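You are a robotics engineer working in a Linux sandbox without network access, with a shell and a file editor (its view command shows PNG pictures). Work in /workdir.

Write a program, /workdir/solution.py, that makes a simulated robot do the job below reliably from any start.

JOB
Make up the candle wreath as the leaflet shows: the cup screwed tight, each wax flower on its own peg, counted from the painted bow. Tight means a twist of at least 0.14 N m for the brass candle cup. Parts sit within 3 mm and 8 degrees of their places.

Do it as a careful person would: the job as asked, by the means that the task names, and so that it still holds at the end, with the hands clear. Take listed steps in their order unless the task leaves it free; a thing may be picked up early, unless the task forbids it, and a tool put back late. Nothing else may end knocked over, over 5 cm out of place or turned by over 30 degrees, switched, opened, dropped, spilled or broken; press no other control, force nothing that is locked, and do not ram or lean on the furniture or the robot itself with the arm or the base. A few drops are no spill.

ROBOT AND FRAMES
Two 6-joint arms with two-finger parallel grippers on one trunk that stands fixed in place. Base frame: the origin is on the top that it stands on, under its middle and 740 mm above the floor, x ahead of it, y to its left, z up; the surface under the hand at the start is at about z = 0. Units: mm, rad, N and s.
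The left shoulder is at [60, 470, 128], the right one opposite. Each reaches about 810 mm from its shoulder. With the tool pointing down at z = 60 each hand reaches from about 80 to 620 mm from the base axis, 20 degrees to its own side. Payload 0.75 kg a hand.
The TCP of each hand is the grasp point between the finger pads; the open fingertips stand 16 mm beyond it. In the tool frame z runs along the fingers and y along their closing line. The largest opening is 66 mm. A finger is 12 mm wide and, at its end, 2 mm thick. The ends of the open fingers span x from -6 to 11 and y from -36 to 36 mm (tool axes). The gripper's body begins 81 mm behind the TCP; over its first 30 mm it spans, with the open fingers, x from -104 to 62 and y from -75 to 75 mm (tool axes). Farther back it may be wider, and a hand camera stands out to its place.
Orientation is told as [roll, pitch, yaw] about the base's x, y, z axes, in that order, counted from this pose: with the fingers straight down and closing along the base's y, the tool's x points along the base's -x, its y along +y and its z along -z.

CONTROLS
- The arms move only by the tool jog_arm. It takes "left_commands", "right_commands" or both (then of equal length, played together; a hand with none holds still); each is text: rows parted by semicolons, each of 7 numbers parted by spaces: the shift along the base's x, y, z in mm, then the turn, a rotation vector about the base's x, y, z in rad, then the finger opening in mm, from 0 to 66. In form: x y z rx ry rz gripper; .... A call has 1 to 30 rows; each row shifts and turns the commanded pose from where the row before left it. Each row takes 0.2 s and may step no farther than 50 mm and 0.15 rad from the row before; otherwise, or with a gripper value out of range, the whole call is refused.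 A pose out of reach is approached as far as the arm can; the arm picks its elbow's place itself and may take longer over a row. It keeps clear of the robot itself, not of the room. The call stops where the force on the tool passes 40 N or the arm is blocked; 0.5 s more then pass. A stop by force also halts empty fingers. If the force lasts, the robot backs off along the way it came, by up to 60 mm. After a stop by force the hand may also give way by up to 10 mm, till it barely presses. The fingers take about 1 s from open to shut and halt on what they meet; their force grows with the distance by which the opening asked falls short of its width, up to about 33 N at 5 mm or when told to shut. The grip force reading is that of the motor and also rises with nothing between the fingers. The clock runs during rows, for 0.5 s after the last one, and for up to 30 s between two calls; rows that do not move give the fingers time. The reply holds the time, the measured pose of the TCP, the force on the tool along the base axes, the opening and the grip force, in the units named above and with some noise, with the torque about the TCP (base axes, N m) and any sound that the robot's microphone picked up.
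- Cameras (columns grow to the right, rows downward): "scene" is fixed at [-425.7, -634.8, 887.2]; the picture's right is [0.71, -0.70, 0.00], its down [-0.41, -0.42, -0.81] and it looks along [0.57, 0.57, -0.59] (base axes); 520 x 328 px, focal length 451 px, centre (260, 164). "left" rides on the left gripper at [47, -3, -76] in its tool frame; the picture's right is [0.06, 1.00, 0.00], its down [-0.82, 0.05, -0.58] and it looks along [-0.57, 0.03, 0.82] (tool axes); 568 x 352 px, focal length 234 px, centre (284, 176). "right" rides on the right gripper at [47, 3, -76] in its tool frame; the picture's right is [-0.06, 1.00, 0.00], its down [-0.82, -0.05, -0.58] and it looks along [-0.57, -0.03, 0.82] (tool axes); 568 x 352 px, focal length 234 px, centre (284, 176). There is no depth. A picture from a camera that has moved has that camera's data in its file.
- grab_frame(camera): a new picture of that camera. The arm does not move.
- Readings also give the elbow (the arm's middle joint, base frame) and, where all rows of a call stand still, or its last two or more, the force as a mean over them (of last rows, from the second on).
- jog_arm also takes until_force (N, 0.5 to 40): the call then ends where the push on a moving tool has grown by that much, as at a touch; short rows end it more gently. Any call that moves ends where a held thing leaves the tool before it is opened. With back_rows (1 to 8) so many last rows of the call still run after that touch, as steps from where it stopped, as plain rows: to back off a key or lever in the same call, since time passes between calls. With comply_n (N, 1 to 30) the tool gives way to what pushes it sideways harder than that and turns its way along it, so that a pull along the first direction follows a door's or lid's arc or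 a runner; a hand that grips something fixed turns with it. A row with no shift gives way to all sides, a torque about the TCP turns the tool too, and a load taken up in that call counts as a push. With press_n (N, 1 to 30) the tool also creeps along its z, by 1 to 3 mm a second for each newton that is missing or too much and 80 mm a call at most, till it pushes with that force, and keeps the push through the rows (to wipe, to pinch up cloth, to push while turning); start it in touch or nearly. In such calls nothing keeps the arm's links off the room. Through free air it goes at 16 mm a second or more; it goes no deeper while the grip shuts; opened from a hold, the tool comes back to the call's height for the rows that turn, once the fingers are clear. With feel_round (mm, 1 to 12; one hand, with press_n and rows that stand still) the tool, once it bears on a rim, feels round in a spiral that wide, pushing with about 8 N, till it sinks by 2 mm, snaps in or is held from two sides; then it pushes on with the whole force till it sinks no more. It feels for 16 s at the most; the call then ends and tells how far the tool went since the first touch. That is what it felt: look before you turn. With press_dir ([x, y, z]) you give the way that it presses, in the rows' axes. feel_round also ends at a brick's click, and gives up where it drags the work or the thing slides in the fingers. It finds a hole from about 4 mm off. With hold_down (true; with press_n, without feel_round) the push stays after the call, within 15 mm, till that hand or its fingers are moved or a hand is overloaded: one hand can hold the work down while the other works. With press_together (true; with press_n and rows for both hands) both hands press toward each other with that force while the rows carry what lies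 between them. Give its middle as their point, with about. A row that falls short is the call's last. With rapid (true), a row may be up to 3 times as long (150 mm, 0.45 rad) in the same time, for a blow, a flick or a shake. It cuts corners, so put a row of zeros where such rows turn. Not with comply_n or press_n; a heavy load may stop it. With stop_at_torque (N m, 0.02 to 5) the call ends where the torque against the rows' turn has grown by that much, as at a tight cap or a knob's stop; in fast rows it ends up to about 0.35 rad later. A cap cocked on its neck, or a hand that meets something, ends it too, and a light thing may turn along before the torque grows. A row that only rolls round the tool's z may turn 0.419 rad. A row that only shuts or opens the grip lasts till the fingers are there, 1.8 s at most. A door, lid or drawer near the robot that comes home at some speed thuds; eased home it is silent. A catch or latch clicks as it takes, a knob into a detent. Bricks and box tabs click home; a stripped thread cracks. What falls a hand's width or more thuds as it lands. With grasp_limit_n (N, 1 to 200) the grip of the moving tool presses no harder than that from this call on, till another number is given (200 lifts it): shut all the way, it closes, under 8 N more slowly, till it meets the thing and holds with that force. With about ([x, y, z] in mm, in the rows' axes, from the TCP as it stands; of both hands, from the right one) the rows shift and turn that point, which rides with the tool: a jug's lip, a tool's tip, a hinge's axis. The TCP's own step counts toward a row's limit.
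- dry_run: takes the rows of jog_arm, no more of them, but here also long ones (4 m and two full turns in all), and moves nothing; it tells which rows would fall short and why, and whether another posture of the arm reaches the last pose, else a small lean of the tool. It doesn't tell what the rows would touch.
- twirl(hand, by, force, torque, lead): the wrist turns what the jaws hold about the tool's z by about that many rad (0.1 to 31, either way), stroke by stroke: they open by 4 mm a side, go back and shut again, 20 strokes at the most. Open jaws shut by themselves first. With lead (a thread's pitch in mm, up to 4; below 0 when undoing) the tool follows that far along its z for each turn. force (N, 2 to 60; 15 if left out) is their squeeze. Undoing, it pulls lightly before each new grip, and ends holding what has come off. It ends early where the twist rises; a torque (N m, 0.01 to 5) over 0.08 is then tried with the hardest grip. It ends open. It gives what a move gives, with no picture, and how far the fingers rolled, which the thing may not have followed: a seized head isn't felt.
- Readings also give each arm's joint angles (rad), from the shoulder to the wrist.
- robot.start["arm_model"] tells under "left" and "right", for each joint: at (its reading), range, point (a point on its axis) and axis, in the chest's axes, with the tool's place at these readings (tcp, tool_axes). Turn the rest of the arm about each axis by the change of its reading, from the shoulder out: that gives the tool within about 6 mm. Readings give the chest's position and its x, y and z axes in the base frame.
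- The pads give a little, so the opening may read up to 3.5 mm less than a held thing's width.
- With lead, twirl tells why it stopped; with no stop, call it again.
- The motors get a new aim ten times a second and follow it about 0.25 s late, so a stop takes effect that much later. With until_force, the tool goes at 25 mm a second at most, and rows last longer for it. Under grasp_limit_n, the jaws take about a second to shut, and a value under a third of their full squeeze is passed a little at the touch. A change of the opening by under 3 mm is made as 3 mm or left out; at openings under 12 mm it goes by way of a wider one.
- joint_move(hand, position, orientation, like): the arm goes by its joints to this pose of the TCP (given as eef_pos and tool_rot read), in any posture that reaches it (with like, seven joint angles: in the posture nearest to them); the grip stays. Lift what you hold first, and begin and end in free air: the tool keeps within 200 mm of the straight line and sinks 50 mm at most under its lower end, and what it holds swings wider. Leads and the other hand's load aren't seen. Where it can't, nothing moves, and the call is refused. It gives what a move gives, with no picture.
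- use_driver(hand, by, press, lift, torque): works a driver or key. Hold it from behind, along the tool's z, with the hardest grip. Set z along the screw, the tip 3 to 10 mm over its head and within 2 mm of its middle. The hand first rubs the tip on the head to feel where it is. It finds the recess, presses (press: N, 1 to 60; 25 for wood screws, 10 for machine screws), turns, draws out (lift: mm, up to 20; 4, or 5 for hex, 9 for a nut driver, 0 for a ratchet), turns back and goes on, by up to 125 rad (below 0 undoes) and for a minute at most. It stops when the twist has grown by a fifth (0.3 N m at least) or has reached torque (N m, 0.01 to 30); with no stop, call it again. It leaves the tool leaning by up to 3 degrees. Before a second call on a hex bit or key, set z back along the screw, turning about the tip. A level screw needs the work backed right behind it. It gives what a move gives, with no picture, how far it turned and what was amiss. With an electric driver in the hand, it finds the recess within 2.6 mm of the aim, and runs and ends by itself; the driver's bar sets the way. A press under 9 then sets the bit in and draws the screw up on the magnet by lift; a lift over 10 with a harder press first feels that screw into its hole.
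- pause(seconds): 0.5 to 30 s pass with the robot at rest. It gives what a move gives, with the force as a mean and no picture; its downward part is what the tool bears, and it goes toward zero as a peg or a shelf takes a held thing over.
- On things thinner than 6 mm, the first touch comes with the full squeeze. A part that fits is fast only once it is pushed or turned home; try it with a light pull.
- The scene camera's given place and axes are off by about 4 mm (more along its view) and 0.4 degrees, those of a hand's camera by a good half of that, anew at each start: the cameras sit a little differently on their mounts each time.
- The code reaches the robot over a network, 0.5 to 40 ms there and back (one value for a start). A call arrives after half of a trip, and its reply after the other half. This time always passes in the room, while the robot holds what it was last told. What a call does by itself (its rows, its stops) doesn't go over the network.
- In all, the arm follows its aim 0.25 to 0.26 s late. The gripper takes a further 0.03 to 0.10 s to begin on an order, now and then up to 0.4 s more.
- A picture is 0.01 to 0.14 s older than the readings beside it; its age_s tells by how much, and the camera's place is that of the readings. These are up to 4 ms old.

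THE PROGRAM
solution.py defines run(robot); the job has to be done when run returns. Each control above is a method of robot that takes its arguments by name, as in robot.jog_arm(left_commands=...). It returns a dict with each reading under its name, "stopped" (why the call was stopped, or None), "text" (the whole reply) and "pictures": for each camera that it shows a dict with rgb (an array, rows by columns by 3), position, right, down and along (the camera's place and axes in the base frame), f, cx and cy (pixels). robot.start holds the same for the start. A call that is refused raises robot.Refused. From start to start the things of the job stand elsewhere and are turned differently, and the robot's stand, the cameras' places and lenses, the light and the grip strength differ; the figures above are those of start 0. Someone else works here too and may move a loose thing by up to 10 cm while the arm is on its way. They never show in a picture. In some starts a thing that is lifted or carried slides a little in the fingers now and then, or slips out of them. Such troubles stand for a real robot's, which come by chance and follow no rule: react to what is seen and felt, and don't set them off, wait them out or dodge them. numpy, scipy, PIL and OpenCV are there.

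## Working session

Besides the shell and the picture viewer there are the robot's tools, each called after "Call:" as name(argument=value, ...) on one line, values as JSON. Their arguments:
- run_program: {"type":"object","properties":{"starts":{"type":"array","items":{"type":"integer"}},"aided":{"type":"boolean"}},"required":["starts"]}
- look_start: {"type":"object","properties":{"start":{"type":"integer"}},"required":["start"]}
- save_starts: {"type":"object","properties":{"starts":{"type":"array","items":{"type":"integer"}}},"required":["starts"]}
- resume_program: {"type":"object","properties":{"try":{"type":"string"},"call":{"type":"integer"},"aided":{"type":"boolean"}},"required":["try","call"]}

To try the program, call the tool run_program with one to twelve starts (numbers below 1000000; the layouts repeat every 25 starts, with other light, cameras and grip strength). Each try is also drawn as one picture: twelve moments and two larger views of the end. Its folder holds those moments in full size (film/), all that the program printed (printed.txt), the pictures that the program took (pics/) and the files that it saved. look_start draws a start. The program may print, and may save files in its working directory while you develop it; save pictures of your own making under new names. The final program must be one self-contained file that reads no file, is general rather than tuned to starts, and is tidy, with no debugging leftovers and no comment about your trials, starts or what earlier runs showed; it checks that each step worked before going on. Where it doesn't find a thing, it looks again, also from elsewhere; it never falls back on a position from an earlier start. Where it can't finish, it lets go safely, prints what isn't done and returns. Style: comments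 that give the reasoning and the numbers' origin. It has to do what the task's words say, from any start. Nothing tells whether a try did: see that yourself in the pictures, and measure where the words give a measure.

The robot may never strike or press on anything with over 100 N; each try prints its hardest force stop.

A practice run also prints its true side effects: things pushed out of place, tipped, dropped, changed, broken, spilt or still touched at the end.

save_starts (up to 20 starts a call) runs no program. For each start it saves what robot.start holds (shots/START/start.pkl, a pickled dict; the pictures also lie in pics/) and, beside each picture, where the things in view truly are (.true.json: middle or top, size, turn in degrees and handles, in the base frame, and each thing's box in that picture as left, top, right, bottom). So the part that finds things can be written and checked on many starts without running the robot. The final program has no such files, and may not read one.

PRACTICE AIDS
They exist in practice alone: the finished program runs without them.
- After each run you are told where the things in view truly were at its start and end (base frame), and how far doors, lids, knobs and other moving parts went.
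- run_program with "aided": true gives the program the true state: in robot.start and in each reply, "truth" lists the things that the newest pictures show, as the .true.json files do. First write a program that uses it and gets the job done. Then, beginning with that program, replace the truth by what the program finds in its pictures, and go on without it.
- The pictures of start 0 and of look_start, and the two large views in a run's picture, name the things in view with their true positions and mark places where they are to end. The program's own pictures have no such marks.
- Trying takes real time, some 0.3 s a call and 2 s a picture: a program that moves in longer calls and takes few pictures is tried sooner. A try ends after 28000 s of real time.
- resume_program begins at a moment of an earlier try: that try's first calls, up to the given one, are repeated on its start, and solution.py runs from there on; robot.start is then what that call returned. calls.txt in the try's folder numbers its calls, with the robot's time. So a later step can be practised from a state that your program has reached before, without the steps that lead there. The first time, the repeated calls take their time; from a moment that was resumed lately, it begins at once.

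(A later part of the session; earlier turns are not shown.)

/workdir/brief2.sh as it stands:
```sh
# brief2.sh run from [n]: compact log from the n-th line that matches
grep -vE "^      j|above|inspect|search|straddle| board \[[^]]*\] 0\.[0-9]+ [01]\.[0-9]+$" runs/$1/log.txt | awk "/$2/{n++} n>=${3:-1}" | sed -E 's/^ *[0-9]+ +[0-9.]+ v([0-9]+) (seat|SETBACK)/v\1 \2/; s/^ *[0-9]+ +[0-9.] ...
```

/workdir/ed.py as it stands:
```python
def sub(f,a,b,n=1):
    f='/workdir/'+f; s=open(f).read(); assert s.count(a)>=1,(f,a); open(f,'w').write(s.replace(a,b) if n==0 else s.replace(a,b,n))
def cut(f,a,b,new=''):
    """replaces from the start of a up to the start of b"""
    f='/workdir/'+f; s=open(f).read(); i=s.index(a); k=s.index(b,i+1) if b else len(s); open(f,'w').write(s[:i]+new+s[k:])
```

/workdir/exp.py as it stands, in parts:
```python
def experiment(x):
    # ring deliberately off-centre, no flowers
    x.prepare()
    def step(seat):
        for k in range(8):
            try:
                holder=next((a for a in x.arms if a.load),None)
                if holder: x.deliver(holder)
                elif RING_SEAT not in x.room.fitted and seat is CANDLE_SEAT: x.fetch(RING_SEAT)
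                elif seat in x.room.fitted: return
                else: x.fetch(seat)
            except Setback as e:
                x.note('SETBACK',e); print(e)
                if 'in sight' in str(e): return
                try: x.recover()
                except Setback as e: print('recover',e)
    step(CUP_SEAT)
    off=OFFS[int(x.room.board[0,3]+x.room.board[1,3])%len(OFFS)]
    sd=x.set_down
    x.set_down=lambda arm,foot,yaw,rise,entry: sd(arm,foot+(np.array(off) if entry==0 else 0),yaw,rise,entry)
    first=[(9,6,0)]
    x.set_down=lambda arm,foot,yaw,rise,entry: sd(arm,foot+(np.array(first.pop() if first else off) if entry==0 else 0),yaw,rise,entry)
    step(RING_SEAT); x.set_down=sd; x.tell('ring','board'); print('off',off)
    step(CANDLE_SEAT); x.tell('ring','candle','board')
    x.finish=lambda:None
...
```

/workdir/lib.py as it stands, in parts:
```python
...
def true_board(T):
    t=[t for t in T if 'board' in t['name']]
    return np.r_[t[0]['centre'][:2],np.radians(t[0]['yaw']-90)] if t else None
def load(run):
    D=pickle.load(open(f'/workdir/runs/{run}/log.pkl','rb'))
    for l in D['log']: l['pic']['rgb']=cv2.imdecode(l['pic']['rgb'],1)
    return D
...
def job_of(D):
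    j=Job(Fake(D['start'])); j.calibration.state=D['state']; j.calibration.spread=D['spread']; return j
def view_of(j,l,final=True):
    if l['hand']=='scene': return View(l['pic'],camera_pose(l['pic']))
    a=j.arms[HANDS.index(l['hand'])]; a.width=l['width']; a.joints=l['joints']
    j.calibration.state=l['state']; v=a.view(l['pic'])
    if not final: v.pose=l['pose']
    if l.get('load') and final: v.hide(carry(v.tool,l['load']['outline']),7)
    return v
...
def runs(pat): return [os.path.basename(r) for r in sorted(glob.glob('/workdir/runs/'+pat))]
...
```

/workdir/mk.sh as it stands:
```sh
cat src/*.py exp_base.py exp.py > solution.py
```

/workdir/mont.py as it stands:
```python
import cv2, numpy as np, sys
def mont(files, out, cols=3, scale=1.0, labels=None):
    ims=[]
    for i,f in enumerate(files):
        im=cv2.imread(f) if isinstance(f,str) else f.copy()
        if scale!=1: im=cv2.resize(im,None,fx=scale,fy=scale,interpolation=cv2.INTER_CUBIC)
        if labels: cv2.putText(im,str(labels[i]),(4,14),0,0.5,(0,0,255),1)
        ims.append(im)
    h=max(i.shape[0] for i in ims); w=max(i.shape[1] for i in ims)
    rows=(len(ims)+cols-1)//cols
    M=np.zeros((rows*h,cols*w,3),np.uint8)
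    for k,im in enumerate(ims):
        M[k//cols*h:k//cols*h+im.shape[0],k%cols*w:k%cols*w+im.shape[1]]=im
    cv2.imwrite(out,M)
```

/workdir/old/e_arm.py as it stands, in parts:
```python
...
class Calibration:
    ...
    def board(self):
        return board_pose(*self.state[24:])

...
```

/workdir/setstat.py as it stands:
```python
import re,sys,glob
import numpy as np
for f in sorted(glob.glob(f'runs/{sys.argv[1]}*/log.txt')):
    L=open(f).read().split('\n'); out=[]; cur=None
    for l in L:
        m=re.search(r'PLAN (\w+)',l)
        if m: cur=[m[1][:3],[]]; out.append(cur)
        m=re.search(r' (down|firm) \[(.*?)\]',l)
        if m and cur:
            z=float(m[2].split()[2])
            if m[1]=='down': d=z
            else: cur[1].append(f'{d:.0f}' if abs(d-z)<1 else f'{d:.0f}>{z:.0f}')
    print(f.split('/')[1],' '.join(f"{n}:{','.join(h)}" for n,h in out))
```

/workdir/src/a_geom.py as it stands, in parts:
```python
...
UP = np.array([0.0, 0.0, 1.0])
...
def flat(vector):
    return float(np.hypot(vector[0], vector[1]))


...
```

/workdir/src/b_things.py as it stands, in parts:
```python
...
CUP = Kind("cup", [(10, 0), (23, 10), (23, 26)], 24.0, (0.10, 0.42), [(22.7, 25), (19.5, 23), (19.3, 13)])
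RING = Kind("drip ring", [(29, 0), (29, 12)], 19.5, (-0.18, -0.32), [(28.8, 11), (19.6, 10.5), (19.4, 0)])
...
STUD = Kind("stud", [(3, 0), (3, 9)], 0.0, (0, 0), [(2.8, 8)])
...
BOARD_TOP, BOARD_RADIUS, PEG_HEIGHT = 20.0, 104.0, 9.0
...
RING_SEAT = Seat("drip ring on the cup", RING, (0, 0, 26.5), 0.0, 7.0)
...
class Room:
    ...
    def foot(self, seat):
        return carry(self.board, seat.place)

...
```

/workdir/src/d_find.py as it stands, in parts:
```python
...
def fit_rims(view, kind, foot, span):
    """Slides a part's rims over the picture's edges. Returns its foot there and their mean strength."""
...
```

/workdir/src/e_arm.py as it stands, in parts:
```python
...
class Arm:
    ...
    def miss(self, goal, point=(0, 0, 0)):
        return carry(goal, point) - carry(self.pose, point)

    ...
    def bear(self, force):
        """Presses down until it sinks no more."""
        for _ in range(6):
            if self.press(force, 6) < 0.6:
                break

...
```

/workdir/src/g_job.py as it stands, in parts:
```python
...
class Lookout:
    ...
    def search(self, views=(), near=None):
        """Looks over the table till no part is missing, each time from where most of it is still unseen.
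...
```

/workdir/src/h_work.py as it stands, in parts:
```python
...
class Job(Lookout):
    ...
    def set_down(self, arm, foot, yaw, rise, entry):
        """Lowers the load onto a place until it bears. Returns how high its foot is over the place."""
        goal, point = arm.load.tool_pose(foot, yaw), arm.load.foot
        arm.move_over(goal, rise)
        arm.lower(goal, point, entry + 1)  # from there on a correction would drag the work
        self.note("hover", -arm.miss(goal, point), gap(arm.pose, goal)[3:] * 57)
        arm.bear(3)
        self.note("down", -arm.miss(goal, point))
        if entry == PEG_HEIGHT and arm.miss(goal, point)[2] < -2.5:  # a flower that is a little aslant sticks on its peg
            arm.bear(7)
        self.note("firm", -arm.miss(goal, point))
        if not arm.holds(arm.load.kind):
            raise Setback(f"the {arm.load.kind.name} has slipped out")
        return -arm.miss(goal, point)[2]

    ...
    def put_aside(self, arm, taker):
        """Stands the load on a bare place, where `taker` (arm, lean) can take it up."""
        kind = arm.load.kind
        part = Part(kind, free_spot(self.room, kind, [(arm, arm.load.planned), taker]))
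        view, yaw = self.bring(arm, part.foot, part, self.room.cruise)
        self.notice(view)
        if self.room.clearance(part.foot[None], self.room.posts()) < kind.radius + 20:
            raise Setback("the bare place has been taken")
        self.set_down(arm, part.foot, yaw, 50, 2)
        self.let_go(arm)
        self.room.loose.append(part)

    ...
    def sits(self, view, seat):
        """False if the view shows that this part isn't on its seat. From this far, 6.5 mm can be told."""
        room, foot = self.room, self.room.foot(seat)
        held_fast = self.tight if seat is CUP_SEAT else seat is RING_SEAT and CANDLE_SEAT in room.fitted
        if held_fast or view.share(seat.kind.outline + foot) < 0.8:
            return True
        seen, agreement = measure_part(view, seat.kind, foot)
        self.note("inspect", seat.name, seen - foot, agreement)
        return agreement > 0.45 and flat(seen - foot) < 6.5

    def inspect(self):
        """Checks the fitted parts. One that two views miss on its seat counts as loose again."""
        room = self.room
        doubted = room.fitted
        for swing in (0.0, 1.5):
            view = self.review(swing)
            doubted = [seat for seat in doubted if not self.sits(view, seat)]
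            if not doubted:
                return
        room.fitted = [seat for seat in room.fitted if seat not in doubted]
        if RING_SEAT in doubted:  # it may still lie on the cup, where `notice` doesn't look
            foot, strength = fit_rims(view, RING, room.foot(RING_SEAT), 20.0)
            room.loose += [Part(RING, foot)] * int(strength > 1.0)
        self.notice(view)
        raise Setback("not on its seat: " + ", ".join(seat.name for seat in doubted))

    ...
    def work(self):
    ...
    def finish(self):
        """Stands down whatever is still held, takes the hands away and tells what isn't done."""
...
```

Call:
run_program(starts=[20,22,23], aided=true)

```text
start 20: the program ran to its end; ended at 591 s after 426 calls; force stops 0; side effects: none; picture: runs/031_start20/film.png
truly, at the start (base frame, mm): wreath board middle [381.0, 92.0, 15.0], turned 94.0 degrees; wreath rose middle [142.0, 302.0, 20.0], turned -25.0 degrees; wreath succulent middle [186.0, 127.0, 15.0], turned -58.0 degrees; wreath peony middle [271.0, -74.0, 16.0], turned -163.0 degrees; wreath daisy middle [593.0, 305.0, 10.0], turned -59.0 degrees; wreath succulent middle [310.0, 253.0, 15.0], turned 27.0 degrees; wreath rose middle [133.0, -285.0, 20.0], turned -78.0 degrees; wreath blossom middle [376.0, 301.0, 12.0], turned -152.0 degrees; wreath succulent middle [362.0, -140.0, 15.0], turned -114.0 degrees; wreath peony middle [393.0, 376.0, 16.0], turned 26.0 degrees; pillar candle middle [434.0, -198.0, 39.0], turned 154.0 degrees; china drip ring middle [290.0, 373.0, 6.0], turned -164.0 degrees; brass candle cup middle [456.0, -123.0, 13.0], turned -38.0 degrees; candle wreath leaflet middle [643.0, 15.0, 133.0], turned -89.0 degrees
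truly, at the end (base frame, mm): wreath board middle [380.0, 92.0, 15.0], turned 94.0 degrees; wreath rose middle [142.0, 302.0, 20.0], turned -25.0 degrees; wreath succulent middle [186.0, 127.0, 15.0], turned -58.0 degrees; wreath peony middle [271.0, -74.0, 16.0], turned -163.0 degrees; wreath daisy middle [593.0, 305.0, 10.0], turned -59.0 degrees; wreath succulent middle [310.0, 253.0, 15.0], turned 27.0 degrees; wreath rose middle [133.0, -285.0, 20.0], turned -78.0 degrees; wreath blossom middle [376.0, 301.0, 12.0], turned -152.0 degrees; wreath succulent middle [362.0, -140.0, 15.0], turned -114.0 degrees; wreath peony middle [393.0, 376.0, 16.0], turned 26.0 degrees; pillar candle middle [380.0, 92.0, 73.0], turned -52.0 degrees; china drip ring middle [423.0, 111.0, 40.0], turned 160.0 degrees; brass candle cup middle [380.0, 92.0, 33.0], turned -169.0 degrees; tall upright middle [465.0, -537.0, 107.0], turned -90.0 degrees; short upright middle [415.0, -537.0, 65.0], turned -90.0 degrees; header sign middle [290.0, -550.0, 31.0], turned -90.0 degrees
off (-3.5, -3.5, 0)
the candle didn't go down onto its seat
the candle isn't where it was

start 22: the program ran to its end; ended at 554 s after 357 calls; force stops 0; side effects: none; picture: runs/031_start22/film.png
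truly, at the start (base frame, mm): wreath board middle [310.0, 60.0, 15.0], turned -90.0 degrees; wreath rose middle [303.0, 234.0, 20.0], turned -124.0 degrees; wreath succulent middle [302.0, -131.0, 15.0], turned 58.0 degrees; wreath peony middle [302.0, -237.0, 16.0], turned -62.0 degrees; wreath daisy middle [126.0, 232.0, 10.0], turned -76.0 degrees; wreath succulent middle [146.0, 300.0, 15.0], turned 116.0 degrees; wreath rose middle [235.0, -118.0, 20.0], turned 17.0 degrees; wreath blossom middle [325.0, 305.0, 12.0], turned 104.0 degrees; wreath peony middle [403.0, 339.0, 16.0], turned 25.0 degrees; pillar candle middle [453.0, 36.0, 39.0], turned -149.0 degrees; china drip ring middle [200.0, 225.0, 6.0], turned -9.0 degrees; brass candle cup middle [114.0, 70.0, 13.0], turned -147.0 degrees; candle wreath leaflet middle [595.0, 40.0, 133.0], turned -89.0 degrees; tall upright middle [415.0, -537.0, 107.0], turned -90.0 degrees
truly, at the end (base frame, mm): wreath board middle [310.0, 60.0, 15.0], turned -90.0 degrees; wreath rose middle [303.0, 234.0, 20.0], turned -124.0 degrees; wreath succulent middle [302.0, -131.0, 15.0], turned 58.0 degrees; wreath peony middle [302.0, -237.0, 16.0], turned -62.0 degrees; wreath daisy middle [126.0, 232.0, 10.0], turned -76.0 degrees; wreath succulent middle [146.0, 300.0, 15.0], turned 116.0 degrees; wreath rose middle [235.0, -118.0, 20.0], turned 17.0 degrees; wreath blossom middle [325.0, 305.0, 12.0], turned 104.0 degrees; wreath succulent middle [463.0, -290.0, 15.0], turned 117.0 degrees; wreath peony middle [403.0, 339.0, 16.0], turned 25.0 degrees; pillar candle middle [125.0, 76.0, 39.0], turned -33.0 degrees; china drip ring middle [344.0, 82.0, 41.0], turned -26.0 degrees; brass candle cup middle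 [310.0, 60.0, 33.0], turned 35.0 degrees; tall upright middle [415.0, -537.0, 107.0], turned -90.0 degrees; short upright middle [365.0, -537.0, 65.0], turned -90.0 degrees; tall upright middle [415.0, -593.0, 107.0], turned -90.0 degrees
off (0, 4, 0)
the candle didn't go down onto its seat
recover not on its seat: drip ring on the cup
no drip ring is in sight

start 23: the program ran to its end; ended at 568 s after 398 calls; force stops 0; side effects: none; picture: runs/031_start23/film.png
truly, at the start (base frame, mm): wreath board middle [360.0, 60.0, 15.0], turned -90.0 degrees; wreath rose middle [291.0, 244.0, 20.0], turned 2.0 degrees; wreath succulent middle [326.0, -90.0, 15.0], turned -80.0 degrees; wreath peony middle [377.0, -312.0, 16.0], turned -49.0 degrees; wreath daisy middle [192.0, 379.0, 10.0], turned -116.0 degrees; wreath succulent middle [261.0, 339.0, 15.0], turned -48.0 degrees; wreath rose middle [383.0, -210.0, 20.0], turned -44.0 degrees; wreath blossom middle [185.0, 148.0, 12.0], turned -61.0 degrees; wreath succulent middle [179.0, 12.0, 15.0], turned 133.0 degrees; wreath peony middle [342.0, 316.0, 16.0], turned -68.0 degrees; pillar candle middle [237.0, -132.0, 39.0], turned 33.0 degrees; china drip ring middle [446.0, 279.0, 6.0], turned 33.0 degrees; brass candle cup middle [136.0, -296.0, 13.0], turned -122.0 degrees; tall upright middle [465.0, -537.0, 107.0], turned -90.0 degrees; candle wreath leaflet middle [633.0, -35.0, 133.0], turned -88.0 degrees; short upright middle [415.0, -537.0, 65.0], turned -90.0 degrees
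truly, at the end (base frame, mm): wreath board middle [359.0, 60.0, 15.0], turned -90.0 degrees; wreath rose middle [291.0, 244.0, 20.0], turned 2.0 degrees; wreath succulent middle [326.0, -90.0, 15.0], turned -80.0 degrees; wreath peony middle [377.0, -312.0, 16.0], turned -49.0 degrees; wreath daisy middle [192.0, 379.0, 10.0], turned -116.0 degrees; wreath succulent middle [261.0, 339.0, 15.0], turned -48.0 degrees; wreath rose middle [383.0, -210.0, 20.0], turned -44.0 degrees; wreath blossom middle [185.0, 148.0, 12.0], turned -61.0 degrees; wreath succulent middle [179.0, 12.0, 15.0], turned 133.0 degrees; wreath peony middle [342.0, 316.0, 16.0], turned -68.0 degrees; pillar candle middle [359.0, 59.0, 73.0], turned -124.0 degrees; china drip ring middle [388.0, 96.0, 40.0], turned 42.0 degrees; brass candle cup middle [359.0, 60.0, 33.0], turned 52.0 degrees; tall upright middle [465.0, -537.0, 107.0], turned -90.0 degrees; short upright middle [415.0, -537.0, 65.0], turned -90.0 degrees; header sign middle [290.0, -550.0, 31.0], turned -90.0 degrees
off (4, 0, 0)
```

```bash
cd /workdir; for s in 20 22 23; do echo; echo == $s; grep -E "inspect drip" runs/031_start$s/log.txt | cut -c13-90; sh brief2.sh 031_start$s "truth ring" | sed -E 's/ down [0-9.-]+ \|//g; s/\(est [0-9.]+\) //g; s/review[^|]*\| //g' | cut -c1-1100 | head -3; done
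```

```text
== 20
v34 inspect drip ring on the cup [0.62 2.81 0.  ] 0.81
v49 inspect drip ring on the cup [-4.25  4.19  0.  ] 0.95
 truth ring [398.0, 100.0, 46.0] yaw 155.0 tilt 48 z 11.0 board [380.0, 92.0, 15.0] yaw 94.0 tilt 0 z 0.0 | 
PLAN candle in the cup right 0.0 3.0 relay
beside [0.3 0.1 1.5] 0.7 | held [-0.4 0.5 47.6] 0.6 36.5 |  T [53. -289.] z 0.0 tilt 0 | hover 2.5 |  T [-280. -98.] z 2.0 tilt 1 | firm 0.6 |  T [-279. -98.] z 0.0 tilt 1 | 

== 22
v32 inspect drip ring on the cup [-3.5   4.06  0.  ] 0.82
v39 inspect drip ring on the cup [-0.38  6.88  0.  ] 0.86
v40 inspect drip ring on the cup [-0.06  7.56  0.  ] 0.86
 truth ring [327.0, 73.0, 45.0] yaw -23.0 tilt 46 z 11.0 board [310.0, 60.0, 15.0] yaw -90.0 tilt 0 z 0.0 | 
PLAN candle in the cup left -0.1 1.6 direct
beside [-0.2 0.2 1.] 0.6 | held [-6.4 0.3 45.7] 0.6 36.6 |  T [143. -24.] z 0.0 tilt 0 | slide [0.8 -2.9 -0.0] 0.9 36.6 |  T [43. -2.] z 93.0 tilt 2 | v37 seat [1.0 0.3 0.] [2.0 0.3] | hover 24.4 |  T [0. 0.] z 58.0 tilt 2 | firm 24.4 |  T [0. 0.] z 58.0 tilt 2 | slide [-0.1 -0.9 -0.0] 0.8 36.6 |  T [48. 4.] z 88.0 tilt 0 | v38 seat [0.6 0.5 0.] [1.6 1.5] | hover 24.3 |  T [2. 1.] z 58.0 tilt 2 | firm 24.4 |  T [2. 1.] z 58.0 tilt 2 | v38 SETBACK the candle didn't go down onto its seat | hover 2.5 |  T [-185. 16.] z 1.0 tilt 1 | firm 1.4 |  T [-185. 16.] z 0.0 tilt 1 | v57 SETBACK no drip ring is in sight |  truth ring [344.0, 82.0, 41.0] yaw -26.0 tilt 33 z 14.0 candle [125.0, 76.0, 39.0] yaw -33.0 tilt 0 z 0.0 board [310.0, 60.0, 15.0] yaw -90.0 tilt 0 z 0.0 | 

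== 23
v48 inspect drip ring on the cup [-3.25 -0.31  0.  ] 0.84
 truth ring [374.0, 72.0, 46.0] yaw 32.0 tilt 49 z 18.0 board [359.0, 60.0, 15.0] yaw -90.0 tilt 0 z 0.0 | 
PLAN candle in the cup right -0.3 2.8 direct
beside [-0.9 -1.1 4.] 0.8 | held [-12.5 0.7 45.1] 0.8 36.4 |  T [-122. -192.] z 0.0 tilt 0 | slide [-1.7 -0.6 -0.5] 0.7 36.4 |  T [-6. -50.] z 89.0 tilt 0 | v53 seat [1.5 -0.7 0.] [2.5 -0.7] | hover 25.7 |  T [1. -2.] z 58.0 tilt 0 | firm 25.7 |  T [1. -2.] z 58.0 tilt 0 | slide [0.0 -0.0 0.0] 0.8 36.4 |  T [-1. -56.] z 76.0 tilt 2 | v54 seat [-0.5 0.0 0.] [0.4 -0.9] | hover 22.8 |  T [1. -4.] z 55.0 tilt 0 | firm 1.5 |  T [0. -1.] z 34.0 tilt 0 |  truth ring [388.0, 96.0, 40.0] yaw 42.0 tilt 30 z 17.0 candle [359.0, 59.0, 73.0] yaw -124.0 tilt 0 z 34.0 board [359.0, 60.0, 15.0] yaw -90.0 tilt 0 z 0.0 | 
```

```bash
cd /workdir; python3 - <<'E'
import re,glob,collections,numpy as np
R=collections.defaultdict(list)
for f in glob.glob('runs/0[23][0-9]*/log.txt'):
    if not re.search('02[6-9]|030',f): continue
    for l in open(f):
        m=re.search(r'inspect (\w+).*\[(.*)\] (\S+)',l)
        if m: R[m[1]].append((float(m[3]),np.hypot(*np.array(m[2].split(),float)[:2])))
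for k,v in R.items():
    v=np.array(v); print(k,len(v),'agree',np.percentile(v[:,0],[0,2,10,50]).round(2),'off',np.percentile(v[:,1],[50,90,98,100]).round(1))
print(np.round(sorted(R['drip']),2)[:14].tolist()); print(np.round(sorted(R['candle']),2).tolist())
E
```

```text
cup 219 agree [1.01 1.06 1.12 1.25] off [1.5 3.9 5.6 9.3]
rose 249 agree [0.79 0.83 0.86 0.91] off [1.6 2.8 3.8 4.8]
succulent 379 agree [0.24 0.59 0.66 0.72] off [ 1.8  3.   5.  19.9]
peony 258 agree [0.67 0.71 0.85 0.9 ] off [1.1 2.2 3.9 5. ]
daisy 177 agree [0.14 0.86 0.88 0.92] off [ 1.1  2.1  3.2 19.1]
blossom 97 agree [0.59 0.71 0.88 0.91] off [1.6 2.4 3.5 4.9]
drip 45 agree [0.81 0.89 1.14 1.59] off [1.4 5.6 8.6 8.7]
candle 13 agree [0.9  0.91 0.97 1.15] off [1.7 2.5 2.8 2.8]
[[0.81, 1.97], [0.9, 6.46], [1.01, 6.15], [1.01, 8.62], [1.02, 8.69], [1.31, 4.63], [1.49, 5.43], [1.53, 0.97], [1.53, 1.25], [1.54, 0.06], [1.54, 1.12], [1.55, 1.28], [1.55, 1.77], [1.56, 0.72]]
[[0.9, 0.62], [0.95, 1.02], [1.03, 2.63], [1.04, 1.55], [1.1, 1.68], [1.11, 2.8], [1.15, 2.06], [1.17, 1.6], [1.17, 2.13], [1.21, 2.02], [1.25, 0.92], [1.25, 1.56], [1.29, 2.04]]
```

```bash
cd /workdir; cat > t47.py <<'E'
from lib import *
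import collections
R=collections.defaultdict(list)
for run in runs('02[6-9]*')+runs('031*'):
    try: D=load(run)
    except Exception: continue
    j=job_of(D)
    for i,l in enumerate(D['log']):
        if l['hand']=='scene' or not l.get('load') or 'slide' not in l['tag']: continue
        k=l['load']['kind']
        if k not in('cup','drip ring','candle'): continue
        v=view_of(j,l); kind,h={'cup':(STUD,0),'drip ring':(CUP,0),'candle':(RING,26.5)}[k]
        tb=true_board(l['truth'])
        if flat(l['board'][:2,3]-tb[:2])>12: continue
        f,s=fit_rims(v,kind,l['board'][:3,3]+UP*h,9.0); R[kind.name].append((round(s,2),run[1:3]+'_'+run.split('start')[1]))
for k,v in R.items(): print(k,len(v),' '.join(f'{a}:{b}' for a,b in sorted(v)[:18]))
E
python3 t47.py; grep -h -A3 "PLAN drip" runs/02[6-9]*/log.txt | grep above | awk '{print $NF}' | sort | head -5 | xargs; grep -h -A8 "PLAN cup" runs/02[6-9]*/log.txt | grep above | awk '{print $NF}' | sort | xargs
```

```text
stud 23 0.66:27_13 0.69:27_18 0.78:26_13 0.81:28_16 0.82:29_21 0.83:26_12 0.85:27_12 0.88:28_17 1.03:26_9 1.05:28_14 1.05:29_23 1.05:31_23 1.06:29_22 1.1:29_20 1.11:26_8 1.12:27_11 1.12:27_8 1.12:28_8
cup 21 1.17:27_11 1.41:26_8 1.42:28_8 1.45:27_13 1.45:27_8 1.46:28_16 1.46:29_21 1.47:27_18 1.49:29_22 1.49:31_22 1.5:31_20 1.55:26_9 1.55:28_17 1.56:28_15 1.57:29_20 1.58:29_23 1.59:26_10 1.59:28_14
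drip ring 33 0.0:29_23 0.0:29_23 0.73:29_22 0.74:29_20 0.81:28_15 0.85:29_22 0.88:31_23 0.89:31_23 0.96:29_22 0.96:31_22 0.98:29_20 1.0:31_22 1.01:29_20 1.06:31_20 1.08:31_20 1.11:29_23 1.15:31_20 1.45:27_11
0.78 0.92 1.20 1.20 1.20
0.18 0.20 0.21 0.26 0.27 0.28 0.28 0.29 0.35 1.18 1.20 1.20 1.20 1.20 1.20 1.20 1.20 1.20 1.20 1.20 1.20 1.20 1.20 1.20 1.24 1.25 1.26 1.26 1.26 1.27 1.27 1.28 1.30 1.30 1.31 1.31 1.32 1.33 1.33 1.33 1.33 1.34 1.34 1.35 1.35 1.35 1.35 1.37 1.38 1.38 1.38 1.39 1.39 1.39 1.39 1.41 1.41 1.42 1.43 1.43 1.45 1.46 1.46 1.47 1.49 1.49 1.52
```

```bash
cd /workdir; python3 - <<'E'
from ed import *
sub('src/h_work.py','''        return agreement > 0.45 and flat(seen - foot) < 6.5
''','''        # The bare cup's rims pass for a faint ring.
        return agreement > (1.15 if seat is RING_SEAT else 0.45) and flat(seen - foot) < 6.5
''')
sub('src/h_work.py','int(strength > 1.0)','int(strength > 1.15)')
sub('exp.py','first=[(9,6,0)]','first=[(7,0,0)] if x.room.board[0,3]>350 else []')
E
sh mk.sh
```

```text
(no output)
```

Call:
run_program(starts=[20,21,22,24], aided=true)

```text
start 20: the program ran to its end; ended at 757 s after 554 calls; force stops 0; side effects: wreath collar is still touched; picture: runs/032_start20/film.png
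truly, at the start (base frame, mm): wreath board middle [381.0, 92.0, 15.0], turned 94.0 degrees; wreath rose middle [142.0, 302.0, 20.0], turned -25.0 degrees; wreath succulent middle [186.0, 127.0, 15.0], turned -58.0 degrees; wreath peony middle [271.0, -74.0, 16.0], turned -163.0 degrees; wreath daisy middle [593.0, 305.0, 10.0], turned -59.0 degrees; wreath succulent middle [310.0, 253.0, 15.0], turned 27.0 degrees; wreath rose middle [133.0, -285.0, 20.0], turned -78.0 degrees; wreath blossom middle [376.0, 301.0, 12.0], turned -152.0 degrees; wreath succulent middle [362.0, -140.0, 15.0], turned -114.0 degrees; wreath peony middle [393.0, 376.0, 16.0], turned 26.0 degrees; pillar candle middle [434.0, -198.0, 39.0], turned 154.0 degrees; china drip ring middle [290.0, 373.0, 6.0], turned -164.0 degrees; brass candle cup middle [456.0, -123.0, 13.0], turned -38.0 degrees; candle wreath leaflet middle [643.0, 15.0, 133.0], turned -89.0 degrees
truly, at the end (base frame, mm): wreath board middle [380.0, 92.0, 15.0], turned 94.0 degrees; wreath rose middle [142.0, 302.0, 20.0], turned -25.0 degrees; wreath succulent middle [186.0, 127.0, 15.0], turned -58.0 degrees; wreath peony middle [271.0, -74.0, 16.0], turned -163.0 degrees; wreath daisy middle [593.0, 305.0, 10.0], turned -59.0 degrees; wreath succulent middle [310.0, 253.0, 15.0], turned 27.0 degrees; wreath rose middle [133.0, -285.0, 20.0], turned -78.0 degrees; wreath blossom middle [376.0, 301.0, 12.0], turned -152.0 degrees; wreath succulent middle [362.0, -140.0, 15.0], turned -114.0 degrees; wreath peony middle [393.0, 376.0, 16.0], turned 26.0 degrees; pillar candle middle [125.0, 73.0, 39.0], turned -152.0 degrees; china drip ring middle [397.0, 232.0, 352.0], turned -7.0 degrees; brass candle cup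 middle [380.0, 92.0, 33.0], turned -170.0 degrees; tall upright middle [465.0, -537.0, 107.0], turned -90.0 degrees; short upright middle [415.0, -537.0, 65.0], turned -90.0 degrees; header sign middle [290.0, -550.0, 31.0], turned -90.0 degrees
not on its seat: drip ring on the cup
off (4, 0, 0)
the candle didn't go down onto its seat
the candle isn't where it was
recover not on its seat: drip ring on the cup
the drip ring has slid in the fingers

start 21: the program ran to its end; ended at 477 s after 334 calls; force stops 0; side effects: none; picture: runs/032_start21/film.png
truly, at the start (base frame, mm): wreath board middle [260.0, 10.0, 15.0], turned -90.0 degrees; wreath rose middle [81.0, 193.0, 20.0], turned 165.0 degrees; wreath succulent middle [49.0, -268.0, 15.0], turned 12.0 degrees; wreath peony middle [209.0, -275.0, 16.0], turned 78.0 degrees; wreath daisy middle [265.0, 219.0, 10.0], turned -130.0 degrees; wreath succulent middle [328.0, 199.0, 15.0], turned 177.0 degrees; wreath rose middle [458.0, -312.0, 20.0], turned 65.0 degrees; wreath blossom middle [50.0, 111.0, 12.0], turned -108.0 degrees; wreath succulent middle [87.0, -55.0, 15.0], turned -30.0 degrees; wreath peony middle [407.0, 76.0, 16.0], turned -8.0 degrees; pillar candle middle [116.0, -337.0, 39.0], turned 23.0 degrees; china drip ring middle [374.0, 347.0, 6.0], turned 18.0 degrees; brass candle cup middle [351.0, -205.0, 13.0], turned -70.0 degrees; candle wreath leaflet middle [551.0, 12.0, 133.0], turned -88.0 degrees; tall upright middle [365.0, -587.0, 107.0], turned -90.0 degrees; short upright middle [315.0, -587.0, 65.0], turned -90.0 degrees
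truly, at the end (base frame, mm): wreath board middle [260.0, 10.0, 15.0], turned -90.0 degrees; wreath rose middle [81.0, 193.0, 20.0], turned 165.0 degrees; wreath succulent middle [49.0, -268.0, 15.0], turned 12.0 degrees; wreath peony middle [209.0, -275.0, 16.0], turned 78.0 degrees; wreath daisy middle [265.0, 219.0, 10.0], turned -130.0 degrees; wreath succulent middle [328.0, 199.0, 15.0], turned 177.0 degrees; wreath rose middle [458.0, -312.0, 20.0], turned 65.0 degrees; wreath blossom middle [50.0, 111.0, 12.0], turned -108.0 degrees; wreath succulent middle [87.0, -55.0, 15.0], turned -30.0 degrees; wreath peony middle [407.0, 76.0, 16.0], turned -8.0 degrees; pillar candle middle [260.0, 9.0, 73.0], turned -55.0 degrees; china drip ring middle [260.0, 9.0, 52.0], turned -28.0 degrees; brass candle cup middle [260.0, 10.0, 33.0], turned 111.0 degrees; candle wreath leaflet middle [551.0, 12.0, 133.0], turned -88.0 degrees
off (0, 4, 0)

start 22: the program ran to its end; ended at 478 s after 339 calls; force stops 0; side effects: none; picture: runs/032_start22/film.png
truly, at the start (base frame, mm): wreath board middle [310.0, 60.0, 15.0], turned -90.0 degrees; wreath rose middle [303.0, 234.0, 20.0], turned -124.0 degrees; wreath succulent middle [302.0, -131.0, 15.0], turned 58.0 degrees; wreath peony middle [302.0, -237.0, 16.0], turned -62.0 degrees; wreath daisy middle [126.0, 232.0, 10.0], turned -76.0 degrees; wreath succulent middle [146.0, 300.0, 15.0], turned 116.0 degrees; wreath rose middle [235.0, -118.0, 20.0], turned 17.0 degrees; wreath blossom middle [325.0, 305.0, 12.0], turned 104.0 degrees; wreath peony middle [403.0, 339.0, 16.0], turned 25.0 degrees; pillar candle middle [453.0, 36.0, 39.0], turned -149.0 degrees; china drip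 ring middle [200.0, 225.0, 6.0], turned -9.0 degrees; brass candle cup middle [114.0, 70.0, 13.0], turned -147.0 degrees; candle wreath leaflet middle [595.0, 40.0, 133.0], turned -89.0 degrees; tall upright middle [415.0, -537.0, 107.0], turned -90.0 degrees
truly, at the end (base frame, mm): wreath board middle [311.0, 60.0, 15.0], turned -90.0 degrees; wreath rose middle [303.0, 234.0, 20.0], turned -124.0 degrees; wreath succulent middle [302.0, -131.0, 15.0], turned 58.0 degrees; wreath peony middle [302.0, -237.0, 16.0], turned -62.0 degrees; wreath daisy middle [126.0, 232.0, 10.0], turned -76.0 degrees; wreath succulent middle [146.0, 300.0, 15.0], turned 116.0 degrees; wreath rose middle [235.0, -118.0, 20.0], turned 17.0 degrees; wreath blossom middle [325.0, 305.0, 12.0], turned 104.0 degrees; wreath succulent middle [463.0, -290.0, 15.0], turned 117.0 degrees; wreath peony middle [403.0, 339.0, 16.0], turned 25.0 degrees; pillar candle middle [311.0, 60.0, 73.0], turned -11.0 degrees; china drip ring middle [311.0, 61.0, 52.0], turned -4.0 degrees; tall upright middle [415.0, -537.0, 107.0], turned -90.0 degrees; short upright middle [365.0, -537.0, 65.0], turned -90.0 degrees; header sign middle [240.0, -550.0, 31.0], turned -90.0 degrees; short upright middle [365.0, -593.0, 65.0], turned -90.0 degrees
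off (0, 4, 0)
the candle has slid in the fingers

start 24: the program ran to its end; ended at 422 s after 273 calls; force stops 0; side effects: none; picture: runs/032_start24/film.png
truly, at the start (base frame, mm): wreath board middle [242.0, 19.0, 15.0], turned -95.0 degrees; wreath rose middle [405.0, 180.0, 20.0], turned 56.0 degrees; wreath succulent middle [4.0, -137.0, 15.0], turned -72.0 degrees; wreath peony middle [476.0, -299.0, 16.0], turned -117.0 degrees; wreath daisy middle [351.0, 376.0, 10.0], turned 175.0 degrees; wreath succulent middle [33.0, 165.0, 15.0], turned -23.0 degrees; wreath rose middle [231.0, -223.0, 20.0], turned -23.0 degrees; wreath blossom middle [151.0, 194.0, 12.0], turned -155.0 degrees; wreath succulent middle [243.0, -161.0, 15.0], turned 5.0 degrees; wreath peony middle [194.0, 341.0, 16.0], turned -39.0 degrees; pillar candle middle [173.0, -311.0, 39.0], turned 107.0 degrees; china drip ring middle [440.0, 334.0, 6.0], turned -63.0 degrees; brass candle cup middle [392.0, -202.0, 13.0], turned 109.0 degrees; tall upright middle [365.0, -537.0, 107.0], turned -90.0 degrees; candle wreath leaflet middle [565.0, -2.0, 133.0], turned -91.0 degrees; tall upright middle [365.0, -593.0, 107.0], turned -90.0 degrees
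truly, at the end (base frame, mm): wreath board middle [242.0, 19.0, 15.0], turned -95.0 degrees; wreath rose middle [405.0, 180.0, 20.0], turned 56.0 degrees; wreath succulent middle [4.0, -137.0, 15.0], turned -72.0 degrees; wreath peony middle [476.0, -299.0, 16.0], turned -117.0 degrees; wreath daisy middle [351.0, 376.0, 10.0], turned 175.0 degrees; wreath succulent middle [33.0, 165.0, 15.0], turned -23.0 degrees; wreath rose middle [231.0, -223.0, 20.0], turned -23.0 degrees; wreath blossom middle [151.0, 194.0, 12.0], turned -155.0 degrees; wreath succulent middle [243.0, -161.0, 15.0], turned 5.0 degrees; wreath peony middle [194.0, 341.0, 16.0], turned -39.0 degrees; pillar candle middle [241.0, 19.0, 73.0], turned 43.0 degrees; china drip ring middle [241.0, 19.0, 52.0], turned -111.0 degrees; brass candle cup middle [242.0, 19.0, 33.0], turned -64.0 degrees; candle wreath leaflet middle [565.0, -2.0, 133.0], turned -91.0 degrees
off (0, 4, 0)
```

```bash
cd /workdir; for s in 20 21 22 24; do echo; echo == $s; grep -E "truth ring|inspect drip" runs/032_start$s/log.txt | cut -c11-70 | head -5; sh brief2.sh 032_start$s "PLAN candle" | grep -v PLAN | grep seat | sed -E 's/ down [0-9.-]+ \|//g; s/\(est [0-9.]+\) //g; s/review[^|]*\| //g; s/hover [0-9.]+ \|[^|]*\|//g; s/beside.*held//' | cut -c1-900 | head -2; done
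```

```text
== 20
5 v34 inspect drip ring on the cup [9.25 1.5  0.  ] 1.31
6 v35 inspect drip ring on the cup [9.25 0.19 0.  ] 1.34
2 v42 inspect drip ring on the cup [6.56 0.75 0.  ] 1.62
1 v43 inspect drip ring on the cup [ 6.25 -0.94  0.  ] 1.57
truth ring [385.0, 92.0, 52.0] yaw 125.0 tilt 0 z 46.0 board
 [0.2 0.6 48.2] 0.8 36.7 |  T [-277. -98.] z 0.0 tilt 0 | slide [-0.9 0.2 -0.] 0.8 36.7 |  T [20. -18.] z 95.0 tilt 0 | v53 seat [7.1 -0.1 0.] [5.1 -0.1] | slide [-0.8 0.2 0.] 0.8 36.7 |  T [25. -19.] z 93.0 tilt 0 | v54 seat [0.0 0.0 0.] [6.0 -0.9] |  firm 10.9 |  T [4. 0.] z 46.0 tilt 1 |  firm 11.0 |  T [6. 3.] z 46.0 tilt 0 |  firm 10.8 |  T [5. 0.] z 46.0 tilt 0 |  firm 10.9 |  T [6. 3.] z 46.0 tilt 0 |  firm 10.8 |  T [8. -1.] z 46.0 tilt 1 |  firm 10.9 |  T [4. 5.] z 46.0 tilt 1 |  firm 10.7 |  T [9. -3.] z 46.0 tilt 0 |  firm 11.1 |  T [8. 1.] z 46.0 tilt 0 |  firm 10.9 |  T [1. 6.] z 46.0 tilt 0 |  firm 8.1 |  T [1. -1.] z 43.0 tilt 0 |  firm 11. |  T [3. 6.] z 46.0 tilt 0 |  firm 11.1 |  T [6. -4.] z 46.0 tilt 0 |  firm 11.1 |  T [4. 5.] z 46.0 tilt 0 |  firm 10.9 |  T [10. -1.] z 46.0 tilt 0 |  firm 11.0 |  T [11. 2.] z 46.0 tilt 0 | slide [-1.1 0.2 -0.] 0.8 36.7 |  T [24. -17

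== 21
2 v34 inspect drip ring on the cup [-0.44  4.62  0.  ] 1.36
truth ring [260.0, 13.0, 52.0] yaw -28.0 tilt 0 z 46.0 board
truth ring [260.0, 9.0, 52.0] yaw -28.0 tilt 0 z 46.0 candle
 [0.3 0.1 49.7] 0.7 36.8 |  T [-145. -346.] z 0.0 tilt 0 | slide [-0.6 0.9 -0.0] 1.0 36.8 |  T [25. -5.] z 87.0 tilt 1 | v39 seat [-1.5 3.1 0.] [-1.5 4.1] |  firm 10.1 |  T [0. 1.] z 44.0 tilt 1 |  firm 10.8 |  T [1. 2.] z 45.0 tilt 0 |  firm 9.6 |  T [-1. -1.] z 43.0 tilt 1 |  firm 9.1 |  T [0. 1.] z 43.0 tilt 1 |  firm 12.2 |  T [-5. 1.] z 46.0 tilt 0 |  firm 12.6 |  T [1. 8.] z 46.0 tilt 0 |  firm 12.5 |  T [-1. 5.] z 46.0 tilt 1 |  firm 12.6 |  T [-3. 5.] z 46.0 tilt 1 |  firm 0.2 |  T [0. -1.] z 34.0 tilt 0 |  truth ring [260.0, 9.0, 52.0] yaw -28.0 tilt 0 z 46.0 candle [260.0, 9.0, 73.0] yaw -55.0 tilt 0 z 34.0 board [260.0, 10.0, 15.0] yaw -90.0 tilt 0 z 0.0 | 

== 22
1 v32 inspect drip ring on the cup [0.12 4.94 0.  ] 1.61
truth ring [311.0, 64.0, 52.0] yaw -7.0 tilt 0 z 46.0 board 
4 v38 inspect drip ring on the cup [-0.25  5.38  0.  ] 1.36
truth ring [311.0, 61.0, 52.0] yaw -4.0 tilt 0 z 46.0 candle
 [0.9 -0.4 48.0] 0.7 37.0 |  T [-187. 16.] z 0.0 tilt 0 | slide [-0.8 0.2 0.] 0.6 37.0 |  T [16. -21.] z 93.0 tilt 1 | v44 seat [-0.4 4.5 0.] [-1.4 4.5] |  firm 11.1 |  T [0. 4.] z 45.0 tilt 1 |  firm 11.5 |  T [2. 4.] z 45.0 tilt 2 |  firm -0.2 |  T [0. -1.] z 34.0 tilt 1 |  truth ring [311.0, 61.0, 52.0] yaw -4.0 tilt 0 z 46.0 candle [311.0, 60.0, 73.0] yaw -11.0 tilt 0 z 34.0 board [311.0, 60.0, 15.0] yaw -90.0 tilt 0 z 0.0 | 

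== 24
5 v31 inspect drip ring on the cup [-0.81  4.25  0.  ] 1.66
truth ring [242.0, 22.0, 52.0] yaw -111.0 tilt 0 z 46.0 boar
truth ring [241.0, 19.0, 52.0] yaw -111.0 tilt 0 z 46.0 cand
 [-0.2 -0.1 49.5] 0.8 36.4 |  T [-68. -331.] z 0.0 tilt 0 | slide [-0.2 0.3 -0.] 0.9 36.4 |  T [27. -4.] z 89.0 tilt 1 | v36 seat [-0.5 2.0 0.] [2.4 4.0] |  firm 9.7 |  T [-1. 2.] z 44.0 tilt 1 |  firm -0.0 |  T [-1. 0.] z 34.0 tilt 0 |  truth ring [241.0, 19.0, 52.0] yaw -111.0 tilt 0 z 46.0 candle [241.0, 19.0, 73.0] yaw 43.0 tilt 0 z 34.0 board [242.0, 19.0, 15.0] yaw -95.0 tilt 0 z 0.0 | 
```

```bash
cd /workdir; python3 - <<'E'
from ed import *
sub('src/h_work.py','''        if entry == PEG_HEIGHT and arm.miss(goal, point)[2] < -2.5:  # a flower that is a little aslant sticks on its peg
            arm.bear(7)
''','''        if 2.5 < -arm.miss(goal, point)[2] < entry + 2:  # a part that is a little aside sticks on the chamfer
            arm.bear(8)
''')
sub('src/h_work.py','self.set_down(arm, part.foot, yaw, 50, 2)','self.set_down(arm, part.foot, yaw, 50, 0)')
sub('exp.py','first=[(7,0,0)] if x.room.board[0,3]>350 else []','first=[]')
sub('exp.py','if entry==0 else 0','if entry==0 and foot[2]>30 else 0')
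E
sh mk.sh
```

```text
(no output)
```

Call:
run_program(starts=[120,121,101], aided=true)

```text
start 120: the program ran to its end; ended at 536 s after 384 calls; force stops 0; side effects: none; picture: runs/033_start120/film.png
truly, at the start (base frame, mm): wreath board middle [381.0, 92.0, 15.0], turned 94.0 degrees; wreath rose middle [142.0, 302.0, 20.0], turned -25.0 degrees; wreath succulent middle [186.0, 127.0, 15.0], turned -58.0 degrees; wreath peony middle [271.0, -74.0, 16.0], turned -163.0 degrees; wreath daisy middle [593.0, 305.0, 10.0], turned -59.0 degrees; wreath succulent middle [310.0, 253.0, 15.0], turned 27.0 degrees; wreath rose middle [133.0, -285.0, 20.0], turned -78.0 degrees; wreath blossom middle [376.0, 301.0, 12.0], turned -152.0 degrees; wreath succulent middle [362.0, -140.0, 15.0], turned -114.0 degrees; wreath peony middle [393.0, 376.0, 16.0], turned 26.0 degrees; pillar candle middle [434.0, -198.0, 39.0], turned 154.0 degrees; china drip ring middle [290.0, 373.0, 6.0], turned -164.0 degrees; brass candle cup middle [456.0, -123.0, 13.0], turned -38.0 degrees; candle wreath leaflet middle [643.0, 15.0, 133.0], turned -89.0 degrees
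truly, at the end (base frame, mm): wreath board middle [381.0, 92.0, 15.0], turned 94.0 degrees; wreath rose middle [142.0, 302.0, 20.0], turned -25.0 degrees; wreath succulent middle [186.0, 127.0, 15.0], turned -58.0 degrees; wreath peony middle [271.0, -74.0, 16.0], turned -163.0 degrees; wreath daisy middle [593.0, 305.0, 10.0], turned -59.0 degrees; wreath succulent middle [310.0, 253.0, 15.0], turned 27.0 degrees; wreath rose middle [133.0, -285.0, 20.0], turned -78.0 degrees; wreath blossom middle [376.0, 301.0, 12.0], turned -152.0 degrees; wreath succulent middle [362.0, -140.0, 15.0], turned -114.0 degrees; wreath peony middle [393.0, 376.0, 16.0], turned 26.0 degrees; pillar candle middle [381.0, 92.0, 73.0], turned -122.0 degrees; china drip ring middle [382.0, 92.0, 52.0], turned 169.0 degrees; tall upright middle [465.0, -537.0, 107.0], turned -90.0 degrees; short upright middle [415.0, -537.0, 65.0], turned -90.0 degrees; header sign middle [290.0, -550.0, 31.0], turned -90.0 degrees; tall upright middle [465.0, -593.0, 107.0], turned -90.0 degrees
off (4, 0, 0)

start 121: the program ran to its end; ended at 504 s after 338 calls; force stops 0; side effects: none; picture: runs/033_start121/film.png
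truly, at the start (base frame, mm): wreath board middle [260.0, 10.0, 15.0], turned -90.0 degrees; wreath rose middle [81.0, 193.0, 20.0], turned 165.0 degrees; wreath succulent middle [49.0, -268.0, 15.0], turned 12.0 degrees; wreath peony middle [209.0, -275.0, 16.0], turned 78.0 degrees; wreath daisy middle [265.0, 219.0, 10.0], turned -130.0 degrees; wreath succulent middle [328.0, 199.0, 15.0], turned 177.0 degrees; wreath rose middle [458.0, -312.0, 20.0], turned 65.0 degrees; wreath blossom middle [50.0, 111.0, 12.0], turned -108.0 degrees; wreath succulent middle [87.0, -55.0, 15.0], turned -30.0 degrees; wreath peony middle [407.0, 76.0, 16.0], turned -8.0 degrees; pillar candle middle [116.0, -337.0, 39.0], turned 23.0 degrees; china drip ring middle [374.0, 347.0, 6.0], turned 18.0 degrees; brass candle cup middle [351.0, -205.0, 13.0], turned -70.0 degrees; candle wreath leaflet middle [551.0, 12.0, 133.0], turned -88.0 degrees; tall upright middle [365.0, -587.0, 107.0], turned -90.0 degrees; short upright middle [315.0, -587.0, 65.0], turned -90.0 degrees
truly, at the end (base frame, mm): wreath board middle [260.0, 9.0, 15.0], turned -89.0 degrees; wreath rose middle [81.0, 193.0, 20.0], turned 165.0 degrees; wreath succulent middle [49.0, -268.0, 15.0], turned 12.0 degrees; wreath peony middle [209.0, -275.0, 16.0], turned 78.0 degrees; wreath daisy middle [265.0, 219.0, 10.0], turned -130.0 degrees; wreath succulent middle [328.0, 199.0, 15.0], turned 177.0 degrees; wreath rose middle [458.0, -312.0, 20.0], turned 65.0 degrees; wreath blossom middle [50.0, 111.0, 12.0], turned -108.0 degrees; wreath succulent middle [87.0, -55.0, 15.0], turned -30.0 degrees; wreath peony middle [407.0, 76.0, 16.0], turned -8.0 degrees; pillar candle middle [260.0, 9.0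, 73.0], turned -63.0 degrees; china drip ring middle [259.0, 10.0, 52.0], turned -29.0 degrees; brass candle cup middle [260.0, 9.0, 33.0], turned 113.0 degrees; candle wreath leaflet middle [551.0, 12.0, 133.0], turned -88.0 degrees
off (0, 4, 0)

start 101: the program ran to its end; ended at 422 s after 284 calls; force stops 0; side effects: none; picture: runs/033_start101/film.png
truly, at the start (base frame, mm): wreath board middle [272.0, 52.0, 15.0], turned -98.0 degrees; wreath rose middle [320.0, 316.0, 20.0], turned 145.0 degrees; wreath succulent middle [34.0, -188.0, 15.0], turned -150.0 degrees; wreath peony middle [345.0, -358.0, 16.0], turned 94.0 degrees; wreath daisy middle [356.0, 226.0, 10.0], turned 39.0 degrees; wreath succulent middle [277.0, 414.0, 15.0], turned -156.0 degrees; wreath rose middle [260.0, -200.0, 20.0], turned 79.0 degrees; wreath blossom middle [72.0, 148.0, 12.0], turned -50.0 degrees; wreath succulent middle [114.0, 83.0, 15.0], turned 107.0 degrees; wreath peony middle [236.0, 253.0, 16.0], turned 69.0 degrees; pillar candle middle [167.0, -127.0, 39.0], turned -8.0 degrees; china drip ring middle [423.0, 435.0, 6.0], turned 177.0 degrees; brass candle cup middle [343.0, -131.0, 13.0], turned 13.0 degrees; candle wreath leaflet middle [529.0, 135.0, 133.0], turned -97.0 degrees; tall upright middle [365.0, -537.0, 107.0], turned -90.0 degrees; short upright middle [315.0, -537.0, 65.0], turned -90.0 degrees
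truly, at the end (base frame, mm): wreath board middle [274.0, 54.0, 15.0], turned -102.0 degrees; wreath rose middle [320.0, 316.0, 20.0], turned 145.0 degrees; wreath succulent middle [34.0, -188.0, 15.0], turned -150.0 degrees; wreath peony middle [345.0, -358.0, 16.0], turned 94.0 degrees; wreath daisy middle [356.0, 226.0, 10.0], turned 39.0 degrees; wreath succulent middle [277.0, 414.0, 15.0], turned -156.0 degrees; wreath rose middle [260.0, -200.0, 20.0], turned 79.0 degrees; wreath blossom middle [72.0, 148.0, 12.0], turned -50.0 degrees; wreath succulent middle [114.0, 83.0, 15.0], turned 107.0 degrees; wreath peony middle [236.0, 253.0, 16.0], turned 69.0 degrees; pillar candle middle [273.0, 54.0, 73.0], turned -162.0 degrees; china drip ring middle [273.0, 55.0, 52.0], turned 120.0 degrees; brass candle cup middle [274.0, 54.0, 33.0], turned 166.0 degrees; tall upright middle [365.0, -537.0, 107.0], turned -90.0 degrees; short upright middle [315.0, -537.0, 65.0], turned -90.0 degrees; tall upright middle [365.0, -593.0, 107.0], turned -90.0 degrees
off (0, 4, 0)
```

```bash
cd /workdir; python3 setstat.py 033; cat > exp.py <<'E'
def experiment(x):
    x.work()
    if AIDED: verdict(x)
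    x.finish()
E
sh mk.sh
```

```text
033_start101 cup:1 dri:1 can:12,-0
033_start120 cup:6 cup:1 dri:0 can:1 can:11,11,10,9>-1
033_start121 cup:0 dri:0 can:11,11,11,11,11,11,12,11,-1
```

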